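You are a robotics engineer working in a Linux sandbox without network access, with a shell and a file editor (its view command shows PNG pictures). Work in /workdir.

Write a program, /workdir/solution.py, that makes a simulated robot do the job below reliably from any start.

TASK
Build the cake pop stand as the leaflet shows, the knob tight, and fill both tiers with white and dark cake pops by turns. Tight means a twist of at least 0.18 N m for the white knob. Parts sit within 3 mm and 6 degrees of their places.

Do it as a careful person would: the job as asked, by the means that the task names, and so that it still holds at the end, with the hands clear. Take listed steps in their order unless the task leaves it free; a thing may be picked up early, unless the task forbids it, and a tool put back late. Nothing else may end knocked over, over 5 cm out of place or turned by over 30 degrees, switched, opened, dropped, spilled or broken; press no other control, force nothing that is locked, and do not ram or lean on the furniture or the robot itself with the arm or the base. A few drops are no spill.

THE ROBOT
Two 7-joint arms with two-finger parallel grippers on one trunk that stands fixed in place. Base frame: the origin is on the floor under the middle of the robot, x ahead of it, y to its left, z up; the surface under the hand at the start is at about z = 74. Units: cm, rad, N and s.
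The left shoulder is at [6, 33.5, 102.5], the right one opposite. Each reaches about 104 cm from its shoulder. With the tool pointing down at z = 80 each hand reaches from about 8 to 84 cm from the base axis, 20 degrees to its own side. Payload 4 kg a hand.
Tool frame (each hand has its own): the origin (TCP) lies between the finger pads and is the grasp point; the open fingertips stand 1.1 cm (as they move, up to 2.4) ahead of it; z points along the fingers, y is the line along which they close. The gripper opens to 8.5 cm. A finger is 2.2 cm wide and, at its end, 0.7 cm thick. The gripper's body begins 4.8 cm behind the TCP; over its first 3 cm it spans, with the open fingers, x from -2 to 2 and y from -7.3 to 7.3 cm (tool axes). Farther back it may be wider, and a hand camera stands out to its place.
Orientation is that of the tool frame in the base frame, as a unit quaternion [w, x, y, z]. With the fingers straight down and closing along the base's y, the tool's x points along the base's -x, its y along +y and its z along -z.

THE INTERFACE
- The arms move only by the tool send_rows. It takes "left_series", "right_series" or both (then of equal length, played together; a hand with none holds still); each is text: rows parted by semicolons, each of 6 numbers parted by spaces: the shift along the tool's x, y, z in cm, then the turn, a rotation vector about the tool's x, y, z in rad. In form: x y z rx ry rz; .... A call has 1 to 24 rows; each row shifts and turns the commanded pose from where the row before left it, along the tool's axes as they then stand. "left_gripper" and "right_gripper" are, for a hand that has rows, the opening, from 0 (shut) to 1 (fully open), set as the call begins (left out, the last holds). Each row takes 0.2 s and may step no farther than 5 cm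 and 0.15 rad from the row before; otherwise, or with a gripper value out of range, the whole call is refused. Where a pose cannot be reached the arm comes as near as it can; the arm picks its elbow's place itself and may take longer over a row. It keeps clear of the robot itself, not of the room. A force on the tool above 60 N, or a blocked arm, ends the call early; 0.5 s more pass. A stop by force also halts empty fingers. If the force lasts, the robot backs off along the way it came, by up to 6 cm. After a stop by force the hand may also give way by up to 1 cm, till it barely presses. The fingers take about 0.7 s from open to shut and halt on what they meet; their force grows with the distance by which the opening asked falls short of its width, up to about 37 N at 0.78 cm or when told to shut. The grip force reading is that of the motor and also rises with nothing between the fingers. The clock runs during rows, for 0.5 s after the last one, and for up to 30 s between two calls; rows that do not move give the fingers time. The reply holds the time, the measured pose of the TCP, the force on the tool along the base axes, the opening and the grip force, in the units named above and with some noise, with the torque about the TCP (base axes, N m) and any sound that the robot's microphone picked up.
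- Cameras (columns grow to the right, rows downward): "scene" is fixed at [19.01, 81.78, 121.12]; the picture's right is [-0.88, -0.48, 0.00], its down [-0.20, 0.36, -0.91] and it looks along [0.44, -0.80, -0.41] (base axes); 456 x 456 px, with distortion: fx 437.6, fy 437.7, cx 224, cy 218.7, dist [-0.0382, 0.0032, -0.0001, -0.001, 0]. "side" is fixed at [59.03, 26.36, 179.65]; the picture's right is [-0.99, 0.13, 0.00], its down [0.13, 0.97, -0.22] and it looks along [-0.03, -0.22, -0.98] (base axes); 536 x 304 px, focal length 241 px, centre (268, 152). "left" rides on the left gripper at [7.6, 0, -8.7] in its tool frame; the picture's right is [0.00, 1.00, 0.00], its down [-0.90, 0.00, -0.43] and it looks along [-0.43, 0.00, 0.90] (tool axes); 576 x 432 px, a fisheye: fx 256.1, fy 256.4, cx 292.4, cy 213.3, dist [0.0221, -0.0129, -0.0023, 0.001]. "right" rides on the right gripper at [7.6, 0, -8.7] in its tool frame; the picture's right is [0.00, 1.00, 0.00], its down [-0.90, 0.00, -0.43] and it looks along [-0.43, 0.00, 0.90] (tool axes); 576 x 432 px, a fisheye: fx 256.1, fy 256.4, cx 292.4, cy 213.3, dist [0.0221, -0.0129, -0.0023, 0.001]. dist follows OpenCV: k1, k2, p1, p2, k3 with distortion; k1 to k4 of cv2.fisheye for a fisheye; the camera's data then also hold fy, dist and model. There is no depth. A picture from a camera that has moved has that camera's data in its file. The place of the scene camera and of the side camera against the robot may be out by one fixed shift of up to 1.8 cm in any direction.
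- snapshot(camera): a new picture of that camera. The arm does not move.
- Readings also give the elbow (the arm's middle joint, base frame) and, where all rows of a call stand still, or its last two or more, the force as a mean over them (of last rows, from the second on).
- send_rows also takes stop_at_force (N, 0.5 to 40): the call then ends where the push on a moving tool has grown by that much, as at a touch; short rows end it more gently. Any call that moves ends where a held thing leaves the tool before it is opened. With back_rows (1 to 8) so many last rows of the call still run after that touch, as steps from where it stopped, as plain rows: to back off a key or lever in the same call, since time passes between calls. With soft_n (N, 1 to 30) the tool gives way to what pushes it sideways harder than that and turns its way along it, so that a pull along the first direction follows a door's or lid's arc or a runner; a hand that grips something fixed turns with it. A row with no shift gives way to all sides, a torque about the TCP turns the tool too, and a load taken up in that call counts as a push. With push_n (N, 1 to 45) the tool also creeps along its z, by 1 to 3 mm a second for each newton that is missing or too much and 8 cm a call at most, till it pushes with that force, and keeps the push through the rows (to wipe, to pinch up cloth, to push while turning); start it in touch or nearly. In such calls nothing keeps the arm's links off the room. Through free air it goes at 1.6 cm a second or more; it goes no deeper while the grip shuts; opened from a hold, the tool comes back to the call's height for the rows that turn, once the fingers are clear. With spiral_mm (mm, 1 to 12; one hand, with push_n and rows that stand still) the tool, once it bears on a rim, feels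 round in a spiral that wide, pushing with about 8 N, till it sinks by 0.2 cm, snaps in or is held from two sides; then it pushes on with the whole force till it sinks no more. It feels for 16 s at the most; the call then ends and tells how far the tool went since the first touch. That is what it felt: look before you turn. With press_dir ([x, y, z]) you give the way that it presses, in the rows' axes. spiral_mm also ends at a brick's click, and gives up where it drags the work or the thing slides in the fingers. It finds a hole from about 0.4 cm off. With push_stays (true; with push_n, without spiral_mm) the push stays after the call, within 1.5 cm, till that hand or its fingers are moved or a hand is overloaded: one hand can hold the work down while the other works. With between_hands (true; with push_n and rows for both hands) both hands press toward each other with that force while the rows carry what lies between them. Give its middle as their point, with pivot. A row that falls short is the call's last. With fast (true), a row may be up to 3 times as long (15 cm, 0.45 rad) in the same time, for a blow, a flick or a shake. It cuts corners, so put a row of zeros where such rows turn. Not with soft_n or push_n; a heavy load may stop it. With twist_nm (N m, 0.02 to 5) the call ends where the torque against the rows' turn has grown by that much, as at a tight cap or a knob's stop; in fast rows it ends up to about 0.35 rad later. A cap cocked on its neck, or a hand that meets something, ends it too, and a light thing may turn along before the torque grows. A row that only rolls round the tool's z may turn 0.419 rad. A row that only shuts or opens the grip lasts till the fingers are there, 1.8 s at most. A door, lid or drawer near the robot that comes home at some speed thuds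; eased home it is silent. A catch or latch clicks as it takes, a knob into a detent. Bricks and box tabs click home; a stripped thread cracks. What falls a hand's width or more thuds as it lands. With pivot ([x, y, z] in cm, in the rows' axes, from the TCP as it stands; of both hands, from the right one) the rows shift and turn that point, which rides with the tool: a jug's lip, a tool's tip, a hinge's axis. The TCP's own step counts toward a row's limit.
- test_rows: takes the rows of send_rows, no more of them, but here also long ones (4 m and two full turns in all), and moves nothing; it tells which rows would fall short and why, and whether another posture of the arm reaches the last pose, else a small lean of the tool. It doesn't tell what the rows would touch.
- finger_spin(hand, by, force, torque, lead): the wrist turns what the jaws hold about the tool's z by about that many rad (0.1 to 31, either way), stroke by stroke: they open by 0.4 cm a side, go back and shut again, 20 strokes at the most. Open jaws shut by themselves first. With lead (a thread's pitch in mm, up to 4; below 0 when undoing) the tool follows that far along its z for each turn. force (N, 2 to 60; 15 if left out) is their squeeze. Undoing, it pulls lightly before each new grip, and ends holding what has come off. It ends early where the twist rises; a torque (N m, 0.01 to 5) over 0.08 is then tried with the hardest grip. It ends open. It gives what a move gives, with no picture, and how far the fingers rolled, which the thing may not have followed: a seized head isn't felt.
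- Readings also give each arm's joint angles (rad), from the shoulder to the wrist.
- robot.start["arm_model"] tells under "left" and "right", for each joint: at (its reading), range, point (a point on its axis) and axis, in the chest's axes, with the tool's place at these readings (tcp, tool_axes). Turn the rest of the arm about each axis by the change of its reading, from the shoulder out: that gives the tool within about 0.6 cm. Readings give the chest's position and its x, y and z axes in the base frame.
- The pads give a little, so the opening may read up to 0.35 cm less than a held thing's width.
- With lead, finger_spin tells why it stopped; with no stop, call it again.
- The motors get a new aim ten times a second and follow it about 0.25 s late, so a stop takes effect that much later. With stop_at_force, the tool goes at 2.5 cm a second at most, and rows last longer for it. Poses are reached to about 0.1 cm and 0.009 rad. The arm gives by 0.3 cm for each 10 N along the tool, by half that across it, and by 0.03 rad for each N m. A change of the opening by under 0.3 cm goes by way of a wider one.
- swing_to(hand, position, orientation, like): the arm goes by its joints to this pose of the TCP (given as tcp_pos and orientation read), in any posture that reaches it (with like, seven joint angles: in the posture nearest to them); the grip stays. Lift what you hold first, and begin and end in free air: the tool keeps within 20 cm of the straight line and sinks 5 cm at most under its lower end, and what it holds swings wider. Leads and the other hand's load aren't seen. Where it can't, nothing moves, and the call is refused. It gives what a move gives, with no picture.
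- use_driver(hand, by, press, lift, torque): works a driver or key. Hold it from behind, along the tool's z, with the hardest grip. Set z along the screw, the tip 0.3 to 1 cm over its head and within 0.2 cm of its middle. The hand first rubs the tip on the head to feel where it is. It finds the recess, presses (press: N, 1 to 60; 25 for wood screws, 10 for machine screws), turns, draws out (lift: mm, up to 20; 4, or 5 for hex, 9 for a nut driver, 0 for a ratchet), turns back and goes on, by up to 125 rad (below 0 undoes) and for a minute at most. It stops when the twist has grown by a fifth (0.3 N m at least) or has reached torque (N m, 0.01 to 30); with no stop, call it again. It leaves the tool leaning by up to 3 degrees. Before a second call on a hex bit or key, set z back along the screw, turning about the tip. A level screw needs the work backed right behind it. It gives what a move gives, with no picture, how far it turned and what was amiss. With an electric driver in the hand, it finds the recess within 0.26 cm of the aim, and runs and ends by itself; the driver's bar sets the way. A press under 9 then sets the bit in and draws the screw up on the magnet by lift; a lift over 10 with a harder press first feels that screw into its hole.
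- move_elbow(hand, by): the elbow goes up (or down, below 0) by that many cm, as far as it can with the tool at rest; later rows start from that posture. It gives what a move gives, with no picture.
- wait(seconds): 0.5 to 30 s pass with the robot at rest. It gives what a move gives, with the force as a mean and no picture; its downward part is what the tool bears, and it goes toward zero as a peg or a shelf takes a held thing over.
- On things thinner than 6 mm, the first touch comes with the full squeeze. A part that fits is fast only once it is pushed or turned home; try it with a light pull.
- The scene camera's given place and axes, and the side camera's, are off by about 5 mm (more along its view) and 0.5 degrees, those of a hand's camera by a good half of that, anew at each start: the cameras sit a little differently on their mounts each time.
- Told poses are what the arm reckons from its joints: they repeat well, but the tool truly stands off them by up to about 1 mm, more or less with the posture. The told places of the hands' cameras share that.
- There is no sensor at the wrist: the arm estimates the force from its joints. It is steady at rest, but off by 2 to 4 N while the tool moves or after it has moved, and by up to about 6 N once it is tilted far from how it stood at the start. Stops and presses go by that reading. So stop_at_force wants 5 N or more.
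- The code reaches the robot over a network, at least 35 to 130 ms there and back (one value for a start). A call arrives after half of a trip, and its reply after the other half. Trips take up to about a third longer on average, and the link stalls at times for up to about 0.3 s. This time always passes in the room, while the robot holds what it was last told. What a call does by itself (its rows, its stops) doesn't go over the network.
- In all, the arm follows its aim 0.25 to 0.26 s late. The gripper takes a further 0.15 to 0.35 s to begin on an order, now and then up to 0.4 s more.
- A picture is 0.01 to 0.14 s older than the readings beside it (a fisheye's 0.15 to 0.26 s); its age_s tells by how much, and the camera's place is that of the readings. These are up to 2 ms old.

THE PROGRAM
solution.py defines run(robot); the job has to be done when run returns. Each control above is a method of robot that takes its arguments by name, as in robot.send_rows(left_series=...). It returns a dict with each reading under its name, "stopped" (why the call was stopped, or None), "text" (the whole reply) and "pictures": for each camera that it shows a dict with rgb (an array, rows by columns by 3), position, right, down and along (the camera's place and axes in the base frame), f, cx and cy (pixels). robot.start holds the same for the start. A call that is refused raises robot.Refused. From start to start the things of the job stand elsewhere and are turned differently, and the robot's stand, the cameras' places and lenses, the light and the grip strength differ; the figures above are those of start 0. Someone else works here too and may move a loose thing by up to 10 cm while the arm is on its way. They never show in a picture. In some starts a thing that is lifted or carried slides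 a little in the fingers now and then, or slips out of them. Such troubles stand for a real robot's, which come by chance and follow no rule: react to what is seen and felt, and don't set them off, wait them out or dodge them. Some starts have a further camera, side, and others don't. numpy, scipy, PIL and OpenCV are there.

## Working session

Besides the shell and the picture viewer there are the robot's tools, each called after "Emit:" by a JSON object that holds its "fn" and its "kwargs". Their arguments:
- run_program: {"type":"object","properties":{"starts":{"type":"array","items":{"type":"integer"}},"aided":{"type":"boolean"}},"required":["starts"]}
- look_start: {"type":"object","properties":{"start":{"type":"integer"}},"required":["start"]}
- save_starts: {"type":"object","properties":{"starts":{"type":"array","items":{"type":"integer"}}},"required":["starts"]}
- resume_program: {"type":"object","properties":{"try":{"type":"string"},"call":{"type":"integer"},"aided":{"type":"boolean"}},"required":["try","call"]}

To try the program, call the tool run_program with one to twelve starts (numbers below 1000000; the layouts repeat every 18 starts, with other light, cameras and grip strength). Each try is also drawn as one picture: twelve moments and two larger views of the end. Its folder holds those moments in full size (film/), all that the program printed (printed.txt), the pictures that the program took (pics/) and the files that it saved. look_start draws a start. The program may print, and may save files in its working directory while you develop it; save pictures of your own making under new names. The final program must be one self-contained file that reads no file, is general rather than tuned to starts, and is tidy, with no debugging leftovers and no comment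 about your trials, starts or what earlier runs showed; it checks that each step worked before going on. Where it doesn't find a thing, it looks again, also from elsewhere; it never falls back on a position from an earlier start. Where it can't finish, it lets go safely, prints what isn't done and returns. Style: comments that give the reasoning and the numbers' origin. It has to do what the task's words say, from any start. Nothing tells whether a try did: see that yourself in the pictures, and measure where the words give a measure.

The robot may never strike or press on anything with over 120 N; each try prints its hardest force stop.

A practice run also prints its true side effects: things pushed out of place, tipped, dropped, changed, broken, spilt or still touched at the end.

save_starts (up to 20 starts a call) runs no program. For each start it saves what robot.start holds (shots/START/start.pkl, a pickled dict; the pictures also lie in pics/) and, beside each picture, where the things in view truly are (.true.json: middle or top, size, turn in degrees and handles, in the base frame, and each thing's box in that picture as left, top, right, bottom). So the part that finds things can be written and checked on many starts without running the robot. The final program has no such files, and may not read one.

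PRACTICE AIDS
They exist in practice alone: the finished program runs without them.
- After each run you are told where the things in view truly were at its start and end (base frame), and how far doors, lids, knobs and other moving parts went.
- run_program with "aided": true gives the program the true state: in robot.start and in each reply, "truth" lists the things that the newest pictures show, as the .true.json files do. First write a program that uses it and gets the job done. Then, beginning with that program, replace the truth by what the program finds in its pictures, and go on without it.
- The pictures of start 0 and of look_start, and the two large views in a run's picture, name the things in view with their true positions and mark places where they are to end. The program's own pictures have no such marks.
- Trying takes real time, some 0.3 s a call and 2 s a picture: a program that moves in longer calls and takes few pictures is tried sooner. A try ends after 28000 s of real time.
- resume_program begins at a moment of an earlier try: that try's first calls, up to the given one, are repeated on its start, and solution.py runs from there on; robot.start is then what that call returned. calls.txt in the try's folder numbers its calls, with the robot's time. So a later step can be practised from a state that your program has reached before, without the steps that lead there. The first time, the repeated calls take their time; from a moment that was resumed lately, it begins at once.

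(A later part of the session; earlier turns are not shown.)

```bash
cd /workdir; cat src/a_base.py src/b_gripper.py src/e_world.py src/dev_rec.py; cat t_mock.py
```

```text
import itertools

import cv2
import numpy as np
from scipy import ndimage
from scipy.spatial.transform import Rotation

UP = np.array([0.0, 0.0, 1.0])
DOWN = np.diag([-1.0, 1.0, -1.0])       # tool axes with the fingers straight down
TAU = 2 * np.pi


class Trouble(Exception):
    """A step didn't go as planned; the text tells what was seen or felt."""


def unit(v):
    v = np.asarray(v, float)
    return v / (np.linalg.norm(v, axis=-1, keepdims=True) + 1e-12)


def norm(v):
    return np.linalg.norm(v, axis=-1)


def dot(a, b):
    return np.sum(a * b, -1)


def turn(vector):
    shape = np.shape(vector)
    return Rotation.from_rotvec(np.array(vector, float).reshape(-1, 3)).as_matrix().reshape(shape + (3,))


def turn_vector(matrix):
    return Rotation.from_matrix(matrix).as_rotvec()


def wrap(angle, period=TAU):
    return (angle + period / 2) % period - period / 2


def heading(angle):
    angle = np.asarray(angle, float)
    return np.stack([np.cos(angle), np.sin(angle), np.zeros_like(angle)], -1)


def bearing(v):
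    v = np.asarray(v, float)
    return np.arctan2(v[..., 1], v[..., 0])


def angle_between(a, b):
    return np.arccos(np.clip(dot(unit(a), unit(b)), -1, 1))


def shortest_turn(a, b):
    """The smallest rotation that takes direction a to direction b."""
    return turn(unit(np.cross(a, b)) * angle_between(a, b)[..., None])


def across(axis):
    """Two unit vectors square to the axis and to each other."""
    first = unit(np.cross(axis, [0.0, 1.0, 0.0] if abs(axis[1]) < 0.9 else [1.0, 0.0, 0.0]))
    return first, np.cross(axis, first)


def at_height(p, z):
    return np.array([p[0], p[1], z], float)


def ramp(value, zero, one):
    return np.clip((value - zero) / (one - zero), 0, 1)


# ------------------------------------------------------------------ the gripper

OPEN = 8.5
PAD_HALF_WIDTH = 1.1
PAD_THICKNESS = 0.75
CAMERA_PLACE = np.array([7.6, 0.0, -8.7])
CAMERA_TILT = 0.4443            # the camera looks along (-0.43, 0, 0.90) of the tool
CAMERA_AXES = turn([0, -CAMERA_TILT, 0]) @ turn([0, 0, np.pi / 2])


def fingertip(opening):
    """How far the fingertips stand ahead of the TCP: they swing forward as they shut."""
    return float(np.interp(opening, [1.5, 3.0, 4.5, 6.5, OPEN], [2.4, 2.35, 2.14, 1.7, 1.06]))


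def finger_boxes(opening):
    """Corners (low, high) in tool axes of boxes round the pads, their backs and the links."""
    half, tip = opening / 2, fingertip(opening)
    one = np.array([
        [[-PAD_HALF_WIDTH, half, tip - 3.75], [PAD_HALF_WIDTH, half + PAD_THICKNESS, tip]],
        [[-0.9, half + PAD_THICKNESS, tip - 3.75], [0.9, half + 1.25, tip - 0.6]],
        [[-1.5, half, tip - 5.2], [1.5, half + 1.8, tip - 3.7]],
        [[-1.5, half, tip - 5.2], [1.5, half + 3.3, tip - 4.1]],
        [[-1.9, min(half, 2.5), -9.5], [1.9, max(6.8, half + 3.2), tip - 5.0]]])
    other = np.sort(one * [1, -1, 1], axis=1)
    palm = [[[-2.0, -4.0, -10.0], [2.0, 4.0, -4.8]]]
    return np.concatenate([one, other, palm])


# What lies behind the palm: the base, its cable box, the camera, the camera's holder
# and the wrist, whose centre is 31 cm behind the TCP.
BODY_BOXES = np.array([
    [[-3.9, -3.9, -14.0], [3.9, 3.9, -7.0]],
    [[-5.3, -2.0, -12.4], [-3.0, 2.0, -8.2]],
    [[4.0, -1.5, -12.5], [10.2, 1.5, -8.2]],
    [[3.7, -4.7, -16.5], [8.0, 4.7, -14.0]],
    [[-4.5, -4.5, -36.0], [4.5, 4.5, -14.0]]])


def gripper_boxes(opening):
    """The fingers, and the body with 0.5 cm to spare for its cables and screws."""
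    return np.concatenate([finger_boxes(opening), BODY_BOXES + [[-0.5], [0.5]]])


def box_corners(box):
    return np.array(list(itertools.product(*box.T)))


def box_edges(box, spacing):
    """Points along the twelve edges of a box."""
    corners = box_corners(box)
    return np.concatenate([
        np.linspace(a, b, int(norm(b - a) / spacing) + 2)
        for a, b in itertools.combinations(corners, 2) if np.count_nonzero(a != b) == 1])


# ------------------------------------------------------------------ what is known of the room

class Hole:
    """A hole for a stick; colour is what the leaflet wants in it, or None in the drying block."""

    def __init__(self, owner, index, mouth, depth, colour):
        self.owner, self.index, self.mouth, self.depth, self.colour = owner, index, mouth, depth, colour
        self.ball = mouth + (STICK_LENGTH - depth) * UP

    def holds(self, pop):
        # A stick has some play in its hole, and may not have gone all the way in.
        return pop.is_pop and norm(pop.origin - self.ball - 0.3 * UP) < 1.3


class World:
    def __init__(self):
        self.foot = self.block = self.tray = self.leaflet = self.cup = None
        self.things = []        # the pops, and the parts that are not on the rod
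        self.built = []         # the kinds of the parts on the rod
        self.tier_turn = np.pi / 4      # from the foot's x axis to a hole of the tier, as the leaflet shows

    def seat(self, kind):
        """A part as it sits in the finished stand."""
        return Thing(kind, self.foot.centre(SEATS[kind] + PARTS[kind][1]), -UP, heading(self.foot.yaw + self.tier_turn))

    def next_part(self):
        return next((kind for kind in PARTS if kind not in self.built), None)

    def on_rod(self, thing):
        return not thing.is_pop and thing.upright and norm((thing.origin - self.foot.middle)[:2]) < 1

    def holes(self):
        """In the leaflet's view from above, the foot's left hole and the tier's far left one are dark."""
        owners = [('block', self.block.holes(), BLOCK_HOLE_DEPTH)] if self.block else []
        if 'tier' in self.built:
            owners.append(('tier', self.seat('tier').holes(), HOLE_DEPTH))
        owners.append(('foot', self.foot.holes(), HOLE_DEPTH))
        return [Hole(owner, i, mouth, depth, None if owner == 'block' else COLOURS[(i + 1) % 2])
                for owner, mouths, depth in owners for i, mouth in enumerate(mouths)]

    def pop_in(self, hole):
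        return next(filter(hole.holds, self.things), None)

    def filled(self, hole):
        """Whether a hole has the pop in it that the leaflet wants there."""
        return any(hole.holds(thing) and thing.kind == hole.colour for thing in self.things)

    def hole_of(self, thing):
        return next((hole for hole in self.holes() if hole.holds(thing)), None)

    def fixtures(self):
        found = [Bench()] + [slab for slab in (self.foot, self.block, self.tray, self.leaflet, self.cup) if slab]
        return found + [self.seat(kind) for kind in self.built]

    def obstacles(self, *without):
        rod = [Rod(*self.foot.values)] if self.foot else []
        return self.fixtures() + rod + [thing for thing in self.things if thing not in without]

    def room(self, points):
        """The free space round points, leaving the loose things out."""
        return np.minimum.reduce([fixture.gap(points) for fixture in self.fixtures()])

    def floor(self, point):
        """The height of the flat surface under a point."""
        heights = np.array([TIER_TOP, BLOCK_TOP, FOOT_TOP, TRAY_FLOOR, TABLE])
        heights = heights[heights < max(point[2], TABLE + 0.1)]
        return heights[np.argmax(self.room(at_height(point, 0) + (heights[:, None] - 0.05) * UP) < 0)]

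    def hides(self, view, points):
        """Which points the foot, the block or the tier hide: the line of sight comes out through their top."""
        tops = [(self.foot, FOOT_TOP), (self.block, BLOCK_TOP), ('tier' in self.built and self.seat('tier'), TIER_TOP)]
        sight, hidden = view.position - points, False
        for solid, top in tops:
            if solid:
                rise = top - 0.1 - points[..., 2:]
                hidden = hidden | ((rise[..., 0] > 0) & (solid.gap(points + sight * rise / sight[..., 2:]) < 0.3))
        return hidden


def box_gaps(points, boxes):
    """The distance from each point to the nearest of the boxes."""
    return beyond(*(np.maximum(boxes[:, 0, i] - points[..., i, None], points[..., i, None] - boxes[:, 1, i])
                    for i in range(3))).min(-1)


def gripper_gaps(poses, boxes, obstacles, held=None):
    """How near the gripper, with what it holds, comes to each obstacle: one column for each."""
    corners = np.vstack([beads(box_corners(box)) for box in boxes])
    spheres = np.vstack([corners, held.beads()]) if held else corners
    centres = poses.to_room(spheres[:, :3])
    low, high = boxes[:, 0].min(0) - 4, boxes[:, 1].max(0) + 4
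    columns = []
    for obstacle in obstacles:
        edges = obstacle.beads()
        # A pop is all beads, so the gripper's corners tell nothing new about it.
        first = len(corners) * getattr(obstacle, 'is_pop', False)
        faces = (obstacle.gap(centres[:, first:]) - spheres[first:, 3]).min(1, initial=9.0)
        local = poses.to_tool(edges[:, :3])
        near = np.all((local > low) & (local < high), -1)
        gaps = np.full(near.shape, 9.0)
        gaps[near] = box_gaps(local[near], boxes)
        columns.append(np.minimum(faces, (gaps - edges[:, 3]).min(1, initial=9.0)))
    return np.column_stack(columns)


class Recorder:
    """Development only: logs every call and reply (without the pixels)."""
    def __init__(self, robot):
        self._robot = robot
        self.start = robot.start
        self.Refused = robot.Refused
        self.log = [('start', {}, self._slim(robot.start))]
        self.t = 0

    @staticmethod
    def _slim(r):
        out = dict(r)
        out['pictures'] = {c: {k: v for k, v in p.items() if k != 'rgb'} for c, p in r['pictures'].items()}
        return out

    def __getattr__(self, name):
        def call(**kw):
            try:
                r = getattr(self._robot, name)(**kw)
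            except self.Refused as e:
                self.log.append((name, kw, str(e)))
                raise
            self.log.append((name, kw, self._slim(r)))
            self.t = r.get('t', self.t)
            import time; self.log[-1][2]['wall'] = time.time()
            return r
        return call


_run, _print, _lines, _rec, _looks, _look, _init = run, print, [], [], [], Arm.look, Job.__init__


def print(*a):
    _lines.append('%3d/%-3d ' % (len(_rec[0].log), len(_looks) - 1) + ' '.join(str(x) for x in a))


def _plain(t):
    return t and (t.kind, t.origin.copy(), t.axis.copy(), t.spoke.copy())


def _job_init(self, robot):
    _rec.append(self)
    _init(self, robot)


def _arm_look(self):
    import sys
    view, w, f = _look(self), _rec[1].world, sys._getframe(1)
    slabs = {n: getattr(w, n) and getattr(w, n).values.copy() for n in ('foot', 'block', 'tray', 'leaflet', 'cup')}
    about = {n: _plain(v) for n, v in f.f_locals.items() if isinstance(v, Thing)}
    _looks.append(dict(call=len(_rec[0].log) - 1, side=self.side, tcp=self.pose.tcp.copy(), axes=self.pose.axes.copy(), opening=self.opening,
                       mount=self.mount.copy(), held=_plain(self.held), width=self.width, slabs=slabs, things=[_plain(t) for t in w.things], built=list(w.built),
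                       tier_turn=w.tier_turn, caller=f.f_code.co_name + '<' + f.f_back.f_code.co_name, about=about))
    return view


Arm.look, Job.__init__ = _arm_look, _job_init


def run(robot):
    import pickle, traceback
    rec = Recorder(robot); _rec.append(rec)
    np.set_printoptions(precision=2, suppress=True, linewidth=200)
    try:
        _run(rec)
    except Exception:
        _lines.append(traceback.format_exc()); _print(_lines[-1][-300:])
    finally:
        pickle.dump(rec.log, open('log.pkl', 'wb'))
        pickle.dump(_looks, open('looks.pkl', 'wb'))
        open('dev.txt', 'w').write('\n'.join(_lines) + '\n')
        _print('\n'.join(l for l in _lines if l[8:9] not in ' ' and ' -> ' not in l and not l.startswith('Traceback'))[-700:])
"""Job logic with perfect sight and a kinematic robot."""
from dev import *
import dev, builtins, traceback
G=dev.__dict__
class Mock:
    class Refused(Exception): pass
    def __init__(s):
        s.p={'left':Pose([42,17,108.],DOWN),'right':Pose([49,-22,105.],DOWN)}; s.o={'left':8.5,'right':8.5}; s.t=0; s.job=None; s.start=s.reply(); s.worst=0
    def reply(s,**k):
        r=dict(stopped=None,text='',t=s.t)
        for h,p in s.p.items():
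            r.update({h+'_tcp_pos':p.tcp.copy(),h+'_orientation':np.roll(Rotation.from_matrix(p.axes).as_quat(),1),h+'_grip_width':s.o[h],h+'_joint angles':[0]*7,h+'_wrist_force':[0,0,0],h+'_moment':[0,0,0]})
        r.update(k); return r
    def swing_to(s,hand,position,orientation,like):
        s.p[hand]=Pose(position,Rotation.from_quat(np.roll(orientation,-1)).as_matrix()); s.t+=7; return s.reply()
    def finger_spin(s,hand,by,**k):
        s.t+=50; return s.reply(**{'fingers rolled':12,'stopped':'tight' if s.job.wound>25 else None})
    def send_rows(s,**k):
        for h in s.p:
            if h+'_series' not in k: continue
            rows=np.array([[float(x) for x in r.split()] for r in k[h+'_series'].split(';')]); assert len(rows)<=24 and norm(rows[:,:3]).max()<=5 and norm(rows[:,3:]).max()<=.15
            s.t+=.7+.2*len(rows); arm=s.job.arms[h=='right']
            for r in rows:
                p=s.p[h]; pv=np.array(k.get('pivot',[0,0,0.])); R=turn(r[3:]); s.p[h]=Pose(p.tcp+p.axes@(r[:3]+pv-R@pv),p.axes@R)
                w,ro,be,tw=arm.posture(s.p[h]); 
                if norm(w-arm.shoulder)>72 or abs(tw)>2.95 or be>2.0 or abs(ro)>2.5: s.bad.add('%s st%.0f r%.1f b%.1f t%.1f'%(h[0],norm(w-arm.shoulder),ro,be,tw))
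            if h+'_gripper' in k:
                g=k[h+'_gripper']; assert 0<=g<=1; s.o[h]=g*8.5 if g else s.width.get(h,0)
        return s.reply(stopped='torque' if 'twist_nm' in k else None)
class V:
    def __init__(s,arm): s.position=arm.pose.to_room(CAMERA_PLACE[None])[0]
def load_world(n,W):
    sl,th=pickle.load(open('v/world%d.pkl'%n,'rb'))
    W.foot,W.block,W.tray,W.leaflet,W.cup=[None if v is None else c(*v) for c,v in zip((Foot,Block,Tray,Leaflet,Cup),sl)]; W.things=[Thing(*t) for t in th]
def survey(s):
    s.look_round()
    if not s.world.foot: load_world(s.n,s.world); s.prepare(s.world)
    s.surveyed=True
_reach,_feel=Job.reach,Arm.feel
def reach(s,m): s.robot.width={m.arm.side:m.width}; return _reach(s,m)
def sink(s,arm,floor,slack): arm.follow([arm.pose.shifted((floor-arm.load.end[2])*UP)],.4); return 0
Job.survey,Job.reach,Job.sink,Job.calibrate=survey,reach,sink,lambda *a:0
Arm.look=lambda s:V(s); Arm.feel=lambda s,p,f,pace=.4:_feel(s,p,f,pace) or f==6 or (pace==.15)
G.update(resight=lambda t,v,w:Thing(t.kind,t.origin,t.axis,t.spoke),sight_held=lambda a,v:a.load,sight_stick=lambda p,v:p,sight_slab=lambda s,v,w:s,sight_hole=lambda h,v:h.mouth,hide_thing=lambda *a:0)
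def mock(n,prepare=lambda w:0,verbose=False):
    out=[]; G['print']=lambda *a:out.append(' '.join(map(str,a)))
    r=Mock(); r.bad=set(); r.width={}; j=r.job=Job(r); j.n=n; j.prepare=prepare; t0=time.time()
    try: j.work(); j.finish()
    except Exception: out.append(traceback.format_exc())
    mv=[o for o in out if ' -> ' in o]
    print(n,'moves',len(mv),'t %.0f cpu %.0f'%(r.t,time.time()-t0),[o for o in out if o[0]!=' ' and ' -> ' not in o],sorted(r.bad)[::max(1,len(r.bad)//3)],flush=True)
    if verbose: print('\n'.join(o for o in out if o[0]!=' '))
if __name__=='__main__':
    for n in sys.argv[1:]:
        if n!='v': mock(int(n),verbose='v' in sys.argv)
```

```bash
cd /workdir; cat src/c_view.py src/d_things.py
```

```text
# ------------------------------------------------------------------ pictures

LIGHT, WARM, YELLOW, SOLID = range(4)
ANY = (LIGHT, WARM)     # for an edge whose background isn't known


def disc_kernel(size):
    return cv2.getStructuringElement(cv2.MORPH_ELLIPSE, (size, size))


class View:
    """A hand camera's picture, in channels that don't depend on exposure or colour cast.

    LIGHT is 1 on the table.  WARM, log(red / blue), ignores shade: 0 on the table and on
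    white parts, 0.2 on white chocolate, 0.65 on wood.  YELLOW is high on brass alone.
    SOLID is LIGHT without thin bright lines, such as the icing on a dark pop.
    """

    def __init__(self, picture, side, tcp, opening, mount):
        self.side, self.tcp, self.opening = side, np.array(tcp, float), opening
        told = np.array([picture['right'], picture['down'], picture['along']], float).T
        self.tool = turn(turn_vector(told @ CAMERA_AXES.T))
        self.focal = np.array([picture['f'], picture.get('fy', picture['f'])])
        self.centre = np.array([picture['cx'], picture['cy']])
        self.dist = np.array(picture['dist'], float)
        rgb = cv2.GaussianBlur(np.asarray(picture['rgb'], np.float32), (0, 0), 0.7)
        self.size, self.ball_maps = rgb.shape[:2], None
        self.set_mount(mount)
        rgb = (rgb + 2) / (self.table_colour(rgb) + 2)
        red, green, blue = np.moveaxis(np.log(cv2.GaussianBlur(rgb, (0, 0), 0.6)), -1, 0)
        self.channels = [np.float32(c) for c in (rgb.mean(-1), red - blue, 2 * green - red - blue)]
        self.channels.append(cv2.morphologyEx(self.channels[LIGHT], cv2.MORPH_OPEN, disc_kernel(9)))

    def set_mount(self, mount):
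        """mount: the camera's shift and turn, in tool axes, from its nominal place."""
        self.position = self.tcp + self.tool @ (CAMERA_PLACE + mount[:3])
        self.axes = self.tool @ turn(mount[3:]) @ CAMERA_AXES
        # The lens's image circle ends about 1.1 rad off its axis.
        self.inside = np.zeros(self.size, np.uint8)
        cv2.circle(self.inside, tuple(int(c) for c in self.centre), int(1.07 * self.focal[0]), 1, -1)
        self.inside[:2] = self.inside[-2:] = 0
        self.free = self.inside.copy()
        for box in finger_boxes(self.opening):
            self.hide(self.from_tool(box_edges(box, 1.0)))

    def table_colour(self, rgb):
        """The table is the least warm of the bright surfaces."""
        pixels = rgb[self.free > 0][::7]
        pixels = pixels[pixels.sum(1) >= np.percentile(pixels.sum(1), 65)]
        warmth = np.log((pixels[:, 0] + 2) / (pixels[:, 2] + 2))
        return np.median(pixels[warmth < np.percentile(warmth, 25) + 0.06], axis=0)

    def hide(self, points):
        """Takes the hull of these points, and 3 px round it, out of the usable picture."""
        hull = cv2.convexHull(np.int32(self.project(points).round()))
        cv2.fillConvexPoly(self.free, hull, 0)
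        cv2.polylines(self.free, [hull], True, 0, 6)

    def from_tool(self, points):
        return self.tcp + points @ self.tool.T

    def project(self, points):
        q = (points - self.position) @ self.axes
        off = np.hypot(q[..., 0], q[..., 1]) + 1e-9
        angle = np.minimum(np.arctan2(off, q[..., 2]), 1.4)
        a2, k = angle * angle, self.dist
        scale = angle * (1 + a2 * (k[0] + a2 * (k[1] + a2 * (k[2] + a2 * k[3])))) / off
        return q[..., :2] * scale[..., None] * self.focal + self.centre

    def lookup(self, image, pixels, how=cv2.INTER_LINEAR):
        # cv2.remap takes maps of under 32767 rows and columns.
        flat = np.float32(pixels).reshape(-1, 2)
        padded = np.pad(flat, ((0, -len(flat) % 256 or 256), (0, 0))).reshape(-1, 256, 2)
        values = cv2.remap(image, padded, None, how, borderMode=cv2.BORDER_REPLICATE)
        return values.ravel()[:len(flat)].reshape(pixels.shape[:-1])

    def read(self, channel, points):
        """The channel where these points of the room appear; NaN where they can't be seen."""
        pixels = self.project(points)
        seen = self.lookup(self.free, pixels, cv2.INTER_NEAREST)
        return np.where(seen, self.lookup(self.channels[channel], pixels), np.nan)

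    def sees(self, points):
        return self.lookup(self.free, self.project(points), cv2.INTER_NEAREST) > 0


class Edge:
    """Points of an outline, with the way along it and the way out of the thing.

    sign tells whether the channel is higher inside (1), lower (-1) or either (0).
    """

    def __init__(self, points, along, outward, channel, sign):
        self.points, self.along, self.outward = np.broadcast_arrays(points, along, outward)
        self.channel, self.sign = channel, sign
        self.shown = np.ones(len(self.points), bool)

    def facing(self, view):
        """Where the wall under this edge faces the camera."""
        return np.sum(self.outward * (view.position - self.points), -1) > 0

    def only(self, shown):
        self.shown = self.shown & shown
        return self


def circle(centre, axis, radius, count, channel, sign):
    first, second = across(axis)
    angle = (np.arange(count)[:, None] + 0.5) * TAU / count
    outward = np.cos(angle) * first + np.sin(angle) * second
    return Edge(centre + radius * outward, np.cross(axis, outward), outward, channel, sign)


def line(a, b, outward, count, channel, sign):
    return Edge(np.linspace(a, b, count), unit(b - a), outward, channel, sign)


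def ball_outline(centre, radius, view, count, channel, sign):
    sight = centre - view.position
    share = (radius / norm(sight)) ** 2
    return circle(centre - share * sight, unit(sight), radius * np.sqrt(1 - share), count, channel, sign)


def flanks(a, b, radius, view, count, channel, sign):
    """The two straight outlines of a cylinder from a to b."""
    axis = unit(b - a)
    toward = view.position - a
    toward = toward - axis * (toward @ axis)
    share = min(radius / norm(toward), 0.99)
    sideways = np.cross(axis, unit(toward)) * np.sqrt(1 - share ** 2)
    outwards = [unit(toward) * share + sign_ * sideways for sign_ in (1, -1)]
    return [line(a + radius * out, b + radius * out, out, count, channel, sign) for out in outwards]


def find_steps(view, edge, reach, mask):
    """Looks across an edge, reach pixels to each side, for the nearest strong step.

    Returns the pixels found, the normals there, which points are in view and how clear
    each step is, from 0 to 1.
    """
    pixels = view.project(edge.points)
    along = unit(view.project(edge.points + 0.01 * edge.along) - pixels)
    normal = along[:, ::-1] * [1, -1]
    outward = view.project(edge.points + 0.01 * edge.outward) - pixels
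    normal *= np.where(np.sum(normal * outward, -1) < 0, -1, 1)[:, None]
    offsets = np.arange(-reach - 1.5, reach + 1.6, 0.5)
    track = pixels[:, None] + offsets[:, None] * normal[:, None]
    tracks = track + np.array([-1, 0, 1])[:, None, None, None] * along[:, None]
    profiles = np.array([view.lookup(view.channels[i], tracks).mean(0) for i in np.atleast_1d(edge.channel)])
    slopes = (profiles[..., :-4] - profiles[..., 4:]) / 2
    slope = slopes[0] * edge.sign if edge.sign else np.linalg.norm(slopes, axis=0)
    offsets = offsets[2:-2]
    before, here, after = slope[:, :-2], slope[:, 1:-1], slope[:, 2:]
    merit = np.where((here >= before) & (here > after), here, 0) * np.exp(-0.5 * (offsets[1:-1] / reach) ** 2)
    rows, best = np.arange(len(pixels)), merit.argmax(1)
    before, here, after = before[rows, best], here[rows, best], after[rows, best]
    shift = offsets[1:-1][best] + 0.25 * (before - after) / np.minimum(before - 2 * here + after, -1e-6)
    seen = edge.shown & view.lookup(mask, track[:, [2, -3]], cv2.INTER_NEAREST).all(1)
    # Grain makes slopes of up to about 0.008 a pixel.
    clarity = seen * (merit[rows, best] > 0) * ramp(here, 0.006, 0.025)
    return pixels + shift[:, None] * normal, normal, seen, clarity


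class Fit:
    """Moves a thing's outline onto the steps in the pictures.

    outline(values, view) gives the thing's edges; spread tells how far each value may be
    off its start.  Afterwards: values, seen (points in view) and support (the share of
    them that lie within 1.2 px of a step).
    """

    def __init__(self, views, outline, start, spread, reaches=(6, 4, 2.5, 2), on_gripper=False):
        start, spread = np.array(start, float), np.array(spread, float)
        # One more value: blur and shade push all steps in or out by the same fraction of a pixel.
        state, width = np.zeros(len(start) + 1), np.append(spread, 0.5)

        def pixels(values):
            return np.concatenate([view.project(np.concatenate([e.points for e in outline(values, view)]))
                                   for view in views])

        for reach in reaches:
            values = start + state[:-1] * spread
            steps = [find_steps(view, edge, reach, view.inside if on_gripper else view.free)
                     for view in views for edge in outline(values, view)]
            target, normal, seen, clarity = (np.concatenate(part) for part in zip(*steps))
            now = pixels(values)
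            gap = np.sum((target - now) * normal, -1)
            slopes = [np.sum((pixels(values + nudge) - now) * normal, -1) / 1e-3 for nudge in np.diag(spread * 1e-3)]
            jacobian = np.stack(slopes + [np.full(len(gap), width[-1])], -1)
            gap += jacobian[:, :-1] @ state[:-1]
            for scale in np.geomspace(reach / 2, max(reach / 4, 0.5), 8):
                weight = clarity / (1 + ((gap - jacobian @ state) / scale) ** 2) ** 2
                weighted = jacobian.T * weight
                state = np.linalg.solve(weighted @ jacobian + np.eye(len(state)), weighted @ gap)
        self.values = start + state[:-1] * spread
        self.error = np.sqrt(np.diag(np.linalg.inv(weighted @ jacobian + np.eye(len(state)))))[:-1] * spread
        self.swell = state[-1] * width[-1]
        self.misses = np.where(clarity, gap - jacobian @ state, np.nan)[seen]
        self.seen = int(seen.sum())
        self.support = np.sum(clarity * (abs(gap - jacobian @ state) < 1.2)) / max(self.seen, 1)


def pad_outline(view, opening):
    """The pads' outline against the table.

    Their edges are rounded, so it lies 0.13 to 0.19 cm inside the corners of a sharp box.
    """
    inner, tip, side = 0.985 * opening / 2, fingertip(opening) - 0.185, 0.966
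    outer = inner + 0.83
    lines = [([-side, inner, tip - 3.3], [-side, inner, tip - 0.5], [0, -1, 0], 14),
             ([-0.6, inner, tip], [0.6, inner, tip], [0, -1, 0], 8),
             ([side, inner + 0.2, tip], [side, outer - 0.15, tip], [0, 0, 1], 6),
             ([side, outer, tip - 0.15], [side, outer, tip - 0.6], [0, 1, 0], 4)]
    return [line(view.from_tool(mirror * a), view.from_tool(mirror * b), view.tool @ (mirror * out), count, LIGHT, -1)
            for mirror in np.array([[1, 1, 1], [1, -1, 1]]) for a, b, out, count in lines]


def fit_mount(views):
    """Where a hand's camera truly sits, from the pads in pictures taken with the nominal mount."""
    def outline(mount, view):
        # To a camera that is off, the pads seem off the other way.
        back = view.tool @ turn(-mount[3:]) @ view.tool.T
        nominal = view.from_tool(CAMERA_PLACE)
        edges = pad_outline(view, round(2 * view.opening) / 2)
        for edge in edges:
            edge.points = nominal + (edge.points - nominal - view.tool @ mount[:3]) @ back.T
        return edges

    # A shift of 1 cm moves the pads by 20 px, too far for one fit: it begins from several sides.
    starts = [np.array([x, y, 0, 0, 0, 0]) for x in (-0.6, 0, 0.6) for y in (-0.4, 0.4)]
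    fits = [Fit(views, outline, start, [0.5] * 3 + [0.005] * 3, (12, 8, 4, 2.5, 2), True) for start in starts]
    return max(fits, key=lambda fit: fit.support)


# ------------------------------------------------------------------ the things of the job
# All sizes are in cm, measured from pictures and by touch.

TABLE = 74.0
TRAY_HALF = np.array([10.0, 11.5])
TRAY_FLOOR, TRAY_RIM = TABLE + 0.4, TABLE + 1.1
BLOCK_HALF = np.array([9.0, 12.2])
BLOCK_TOP = TABLE + 3.6
BLOCK_HOLES = np.array([[x, y] for x, ys in ((-7, (-7, 0, 7)), (0, (-10.5, -3.5, 3.5, 10.5)), (7, (-7, 0, 7)))
                        for y in ys])
FOOT_RADIUS, FOOT_TOP, FOOT_HOLE_RING = 9.5, TABLE + 2.8, 7.7
ROD_RADIUS, ROD_TOP = 0.4, TABLE + 13.5
TIER_RADIUS, TIER_HOLE_RING, HUB_HEIGHT = 5.2, 3.9, 2.0
HOLE_DEPTH, BLOCK_HOLE_DEPTH = 2.0, 3.05
BALL_RADIUS, STICK_RADIUS, STICK_LENGTH = 1.55, 0.2, 9.45      # length from the ball's centre
CUP_RADIUS, CUP_TOP = 5.0, TABLE + 12
COLOURS = ('white', 'dark')

# The parts in the leaflet's order, each with its radius where it is gripped and its height.
PARTS = {'column': (1.5, 4.0), 'tier': (1.4, 4.4), 'collar': (1.1, 1.2), 'knob': (1.45, 3.0)}
# How the small parts show, with their rounded edges: the radii of the top and the underside,
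# and the straight stretches of the side (from, to, radius).  The knob bulges near its top.
PROFILES = {'column': (1.43, 1.45, [(0.3, 3.7, 1.5)]), 'collar': (0.99, 0.93, [(0.3, 0.9, 0.97)]),
            'knob': (1.08, 1.22, [(0.7, 1.2, 1.42), (2.0, 2.8, 1.23)])}
BORE_RADIUS = 0.47
NAMES = {'white': 'white cake pop', 'dark': 'dark cake pop', 'column': 'white column', 'tier': 'upper tier',
         'collar': 'brass collar', 'knob': 'white knob'}
# The height of each part's underside in the finished stand.
SEATS = dict(zip(PARTS, FOOT_TOP + np.cumsum([0] + [height for _, height in PARTS.values()])))
TIER_TOP = SEATS['collar'] - HUB_HEIGHT


def beyond(*overs):
    """The distance from a solid, given how far a point lies beyond faces that are square to each other."""
    return np.sqrt(sum(np.maximum(over, 0) ** 2 for over in overs)) + np.minimum(np.maximum.reduce(overs), 0)


def cylinder_gap(points, origin, axis, radius, length):
    offset = points - origin
    along = offset @ axis
    aside = np.sqrt(np.maximum(np.einsum('...i,...i', offset, offset) - along ** 2, 0))
    return beyond(aside - radius, abs(along - length / 2) - length / 2)


def beads(points, radius=0.0):
    """Spheres as rows of x, y, z and radius."""
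    points = np.reshape(points, (-1, 3))
    return np.column_stack([points, np.full(len(points), radius)])


def rim(centre, axis, radius):
    return beads(circle(centre, axis, radius, int(7 * radius) + 4, None, 0).points)


class Thing:
    """A part or a cake pop.

    origin is the middle of a part's top, or of a pop's ball.  axis runs from there through
    the thing, and points down once it is in place.  spoke points at one of the tier's holes.

    Like every obstacle it has gap(points), the distance to its faces, and beads(), spheres
    along its edges.  Two solids can only meet with an edge or corner of one of them.
    """

    def __init__(self, kind, origin, axis=-UP, spoke=None):
        self.kind, self.is_pop = kind, kind in COLOURS
        self.radius, self.length = (BALL_RADIUS, STICK_LENGTH) if self.is_pop else PARTS[kind]
        self.origin, self.axis = np.array(origin, float), unit(axis)
        if spoke is None:
            spoke = heading(0.0) if abs(self.axis[2]) > 0.985 else UP
        self.spoke = unit(spoke - self.axis * (spoke @ self.axis))

    def at(self, distance):
        return self.origin + np.multiply.outer(distance, self.axis)

    @property
    def end(self):
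        return self.at(self.length)

    @property
    def upright(self):
        return self.axis[2] < -0.985

    @property
    def frame(self):
        return np.column_stack([self.spoke, np.cross(self.axis, self.spoke), self.axis])

    def moved(self, rotation, shift):
        return Thing(self.kind, rotation @ self.origin + shift, rotation @ self.axis, rotation @ self.spoke)

    def nudged(self, values):
        """Shifted by values[:3] and turned about its origin by values[3:]."""
        rotation = turn(values[3:])
        return Thing(self.kind, self.origin + values[:3], rotation @ self.axis, rotation @ self.spoke)

    def holes(self):
        """The tier's four holes."""
        side = np.cross(self.axis, self.spoke)
        return self.at(HUB_HEIGHT) + TIER_HOLE_RING * np.array([self.spoke, side, -self.spoke, -side])

    def cylinders(self):
        """Each as its distance from the origin, its radius and its length."""
        if self.is_pop:
            return [(0, STICK_RADIUS, STICK_LENGTH)]
        disc = [(HUB_HEIGHT, TIER_RADIUS, self.length - HUB_HEIGHT)] * (self.kind == 'tier')
        return [(0, self.radius, self.length)] + disc

    def gap(self, points):
        gaps = [cylinder_gap(points, self.at(start), self.axis, *size) for start, *size in self.cylinders()]
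        return np.minimum.reduce(gaps + [norm(points - self.origin) - BALL_RADIUS] * self.is_pop)

    def beads(self):
        if self.is_pop:
            stick = beads(self.at(np.linspace(1.8, STICK_LENGTH - STICK_RADIUS, 9)), STICK_RADIUS)
            return np.vstack([beads(self.origin, BALL_RADIUS), stick])
        return np.vstack([rim(self.at(start + share * length), self.axis, radius)
                          for start, radius, length in self.cylinders() for share in (0, 0.5, 1)])

    def outline(self, view):
        if self.is_pop:
            return self.ball_edges(view) + self.stick_edges(view)
        if self.kind == 'tier':
            return self.tier_edges(view)
        top_radius, end_radius, stretches = PROFILES[self.kind]
        brass = self.kind == 'collar'
        cue = (YELLOW, 1) if brass else (ANY, 0)
        edges = []
        for centre, outward, radius in ((self.origin, -self.axis, top_radius), (self.end, self.axis, end_radius)):
            face_shows = (view.position - centre) @ outward > 0
            edge = circle(centre, self.axis, radius, 24, *cue)
            # Between a face and the wall brass looks all alike, but white differs by its shade.
            edges.append(edge.only(edge.facing(view) != face_shows if brass else edge.facing(view) | face_shows))
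            has_bore = self.kind != 'knob' or centre is not self.origin
            edges.append(circle(centre, self.axis, BORE_RADIUS, 12, LIGHT, -1).only(face_shows and has_bore))
        steep = abs(unit(self.origin - view.position) @ self.axis) > 0.95
        for start, stop, radius in stretches:
            sides = flanks(self.at(start), self.at(stop), radius, view, 2 + int(2.5 * (stop - start)), *cue)
            edges += [side.only(not steep) for side in sides]
        return edges

    def tier_edges(self, view):
        face = self.at(HUB_HEIGHT)
        edges = wood_rim(lambda *cue: circle(face, self.axis, TIER_RADIUS, 48, *cue), view)
        edges += [hole_edge(hole, -self.axis) for hole in self.holes()]
        return edges + [circle(self.origin, self.axis, BORE_RADIUS, 12, LIGHT, -1)]

    def ball_edges(self, view):
        cue = (WARM, 0) if self.kind == 'white' else (SOLID, -1)
        return [ball_outline(self.origin, BALL_RADIUS, view, 48, *cue)]

    def stick_edges(self, view):
        edges = flanks(self.at(2.2), self.at(STICK_LENGTH - 0.4), STICK_RADIUS, view, 14, LIGHT, 1)
        for edge in edges:
            edge.only(~over_balls(edge.points, self.origin, view))
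        return edges

    def tip_edges(self, view):
        """The last of the stick, white against the wood."""
        end = circle(self.end, self.axis, STICK_RADIUS, 16, WARM, -1)
        return [end.only(end.facing(view)), *flanks(self.at(STICK_LENGTH - 2.5), self.at(STICK_LENGTH - 0.2),
                                                    STICK_RADIUS, view, 6, WARM, -1)]


def over_balls(points, centres, view):
    """Which points show within the outline of one of these balls, whose swirl would mislead."""
    sights = np.reshape(centres, (-1, 3)) - view.position
    return np.any(unit(points - view.position) @ unit(sights).T > np.cos(1.2 * BALL_RADIUS / norm(sights)), -1)


def wood_rim(make, view):
    """The top edge of a wooden thing: against the table, or against its own darker wall."""
    far, near = make(WARM, 1), make(LIGHT, 1)
    return [far.only(~far.facing(view)), near.only(near.facing(view))]


def hole_edge(hole, up=UP):
    # A hole is countersunk; its dark part shows 0.33 cm in radius, just under the surface.
    return circle(hole - 0.07 * up, up, 0.33, 12, LIGHT, -1)


class Slab:
    """Something flat on the table: its middle (x, y) and its turn about the vertical."""

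    def __init__(self, x, y, yaw):
        self.values = np.array([x, y, yaw], float)
        self.middle, self.yaw = np.array([x, y, 0.0]), yaw
        self.axes = turn(UP * yaw)

    def centre(self, z):
        return at_height(self.middle, z)

    def point(self, xy, z):
        return self.middle + np.asarray(xy, float) @ self.axes[:, :2].T + z * UP

    def local(self, points):
        return ((points - self.middle) @ self.axes)[..., :2]

    def box_gap(self, points, half, top):
        x, y = np.moveaxis(abs(self.local(points)) - half, -1, 0)
        return beyond(x, y, points[..., 2] - top)

    def border(self, half, z):
        corners = self.point(half * np.array([[1, 1], [1, -1], [-1, -1], [-1, 1], [1, 1]]), z)
        return beads([np.linspace(a, b, 20, endpoint=False) for a, b in zip(corners, corners[1:])])

    def sides(self, half, z, channel, sign):
        edges = []
        for out in np.array([[1, 0], [0, 1], [-1, 0], [0, -1]]):
            along = out[::-1] * (half - 1.5)
            edges.append(line(self.point(out * half - along, z), self.point(out * half + along, z),
                              self.axes[:, :2] @ out, 16, channel, sign))
        return edges


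class Foot(Slab):
    def holes(self):
        return self.point(FOOT_HOLE_RING * heading(np.pi / 2 + np.arange(6) * TAU / 6)[:, :2], FOOT_TOP)

    def gap(self, points):
        return cylinder_gap(points, self.centre(FOOT_TOP), -UP, FOOT_RADIUS, 20)

    def beads(self):
        return rim(self.centre(FOOT_TOP), UP, FOOT_RADIUS)

    def outline(self, view):
        edges = wood_rim(lambda *cue: circle(self.centre(FOOT_TOP), UP, FOOT_RADIUS, 48, *cue), view)
        return edges + [hole_edge(hole) for hole in self.holes()]


class Rod(Foot):
    def gap(self, points):
        return cylinder_gap(points, self.centre(ROD_TOP), -UP, ROD_RADIUS, 20)

    def beads(self):
        return beads([self.centre(z) for z in np.linspace(FOOT_TOP, ROD_TOP - 0.25, 14)], ROD_RADIUS)


class Block(Slab):
    def holes(self):
        return self.point(BLOCK_HOLES, BLOCK_TOP)

    def gap(self, points):
        return self.box_gap(points, BLOCK_HALF, BLOCK_TOP)

    def beads(self):
        return self.border(BLOCK_HALF, BLOCK_TOP)

    def outline(self, view):
        edges = [edge for i in range(4)
                 for edge in wood_rim(lambda *cue: self.sides(BLOCK_HALF, BLOCK_TOP, *cue)[i], view)]
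        return edges + [hole_edge(hole) for hole in self.holes()]


class Tray(Slab):
    def gap(self, points):
        hollow = np.minimum(-self.box_gap(points, TRAY_HALF - 0.5, 1000), points[..., 2] - TRAY_FLOOR)
        return np.maximum(self.box_gap(points, TRAY_HALF, TRAY_RIM), hollow)

    def beads(self):
        return np.vstack([self.border(TRAY_HALF - inset, TRAY_RIM) for inset in (0, 0.5)])

    def outline(self, view):
        return [edge.only(~edge.facing(view)) for edge in self.sides(TRAY_HALF, TRAY_RIM, LIGHT, -1)]


class Leaflet(Slab):
    """An A3 card that leans back by 30 degrees; the middle is that of its lower edge."""
    HALF_WIDTH, HEIGHT, LEAN = 21.0, 30.5, np.pi / 6

    def __init__(self, x, y, yaw):
        super().__init__(x, y, yaw)
        self.card = self.axes @ turn([0, self.LEAN, 0])     # x: into the card, y: left, z: up the card

    def printed(self, left, up):
        return self.middle + TABLE * UP + self.card @ [0, left, up]

    def gap(self, points):
        """The card counts as solid from its face back, and as 0.5 cm larger than it is."""
        into, left, up = np.moveaxis((points - self.printed(0, 0)) @ self.card, -1, 0)
        return beyond(-into, abs(left) - self.HALF_WIDTH, up - self.HEIGHT) - 0.5

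    def beads(self):
        return beads([self.printed(side * self.HALF_WIDTH, up) for side in (1, -1) for up in range(31)], 0.5)

    def outline(self, view):
        # The view from above is a brown disc; the stand beside it ends in a flatter arc.
        disc = circle(self.printed(-10.1, 5.1), self.card[:, 0], 3.4, 24, WARM, 1)
        arc = circle(self.printed(10.0, 5.6), self.card[:, 0], 3.9, 36, WARM, 1)
        return [disc, arc.only(arc.outward @ self.card[:, 2] < -0.7)]


class Cup(Slab):
    """It stands at the edge of the pictures, so it counts as 0.5 cm wider than it is."""

    def gap(self, points):
        return cylinder_gap(points, self.centre(CUP_TOP), -UP, CUP_RADIUS + 0.5, 20)

    def beads(self):
        return rim(self.centre(CUP_TOP), UP, CUP_RADIUS + 0.5)

    def outline(self, view):
        top = circle(self.centre(CUP_TOP), UP, CUP_RADIUS, 36, WARM, -1)
        sides = flanks(self.centre(TABLE + 4), self.centre(CUP_TOP - 1), CUP_RADIUS - 0.2, view, 10, WARM, -1)
        return [top.only(~top.facing(view)), *sides]


class Bench:
    """The table, the wall behind it, and the next table to the right with other people's things."""

    def gap(self, points):
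        return np.minimum.reduce([points[..., 2] - TABLE, 98 - points[..., 0],
                                  beyond(points[..., 1] + 60, points[..., 2] - (TABLE + 25))])

    def beads(self):
        return beads([])


def fit_slab(slab, views, spread=(0.5, 0.5, 0.04), reaches=(6, 4, 2.5, 2)):
    fit = Fit(views, lambda values, view: type(slab)(*values).outline(view), slab.values, spread, reaches)
    return type(slab)(*fit.values), fit


def fit_thing(thing, views, spread, reaches=(6, 4, 2.5, 2)):
    fit = Fit(views, lambda values, view: thing.nudged(values).outline(view), np.zeros(6), spread, reaches)
    return thing.nudged(fit.values), fit
```

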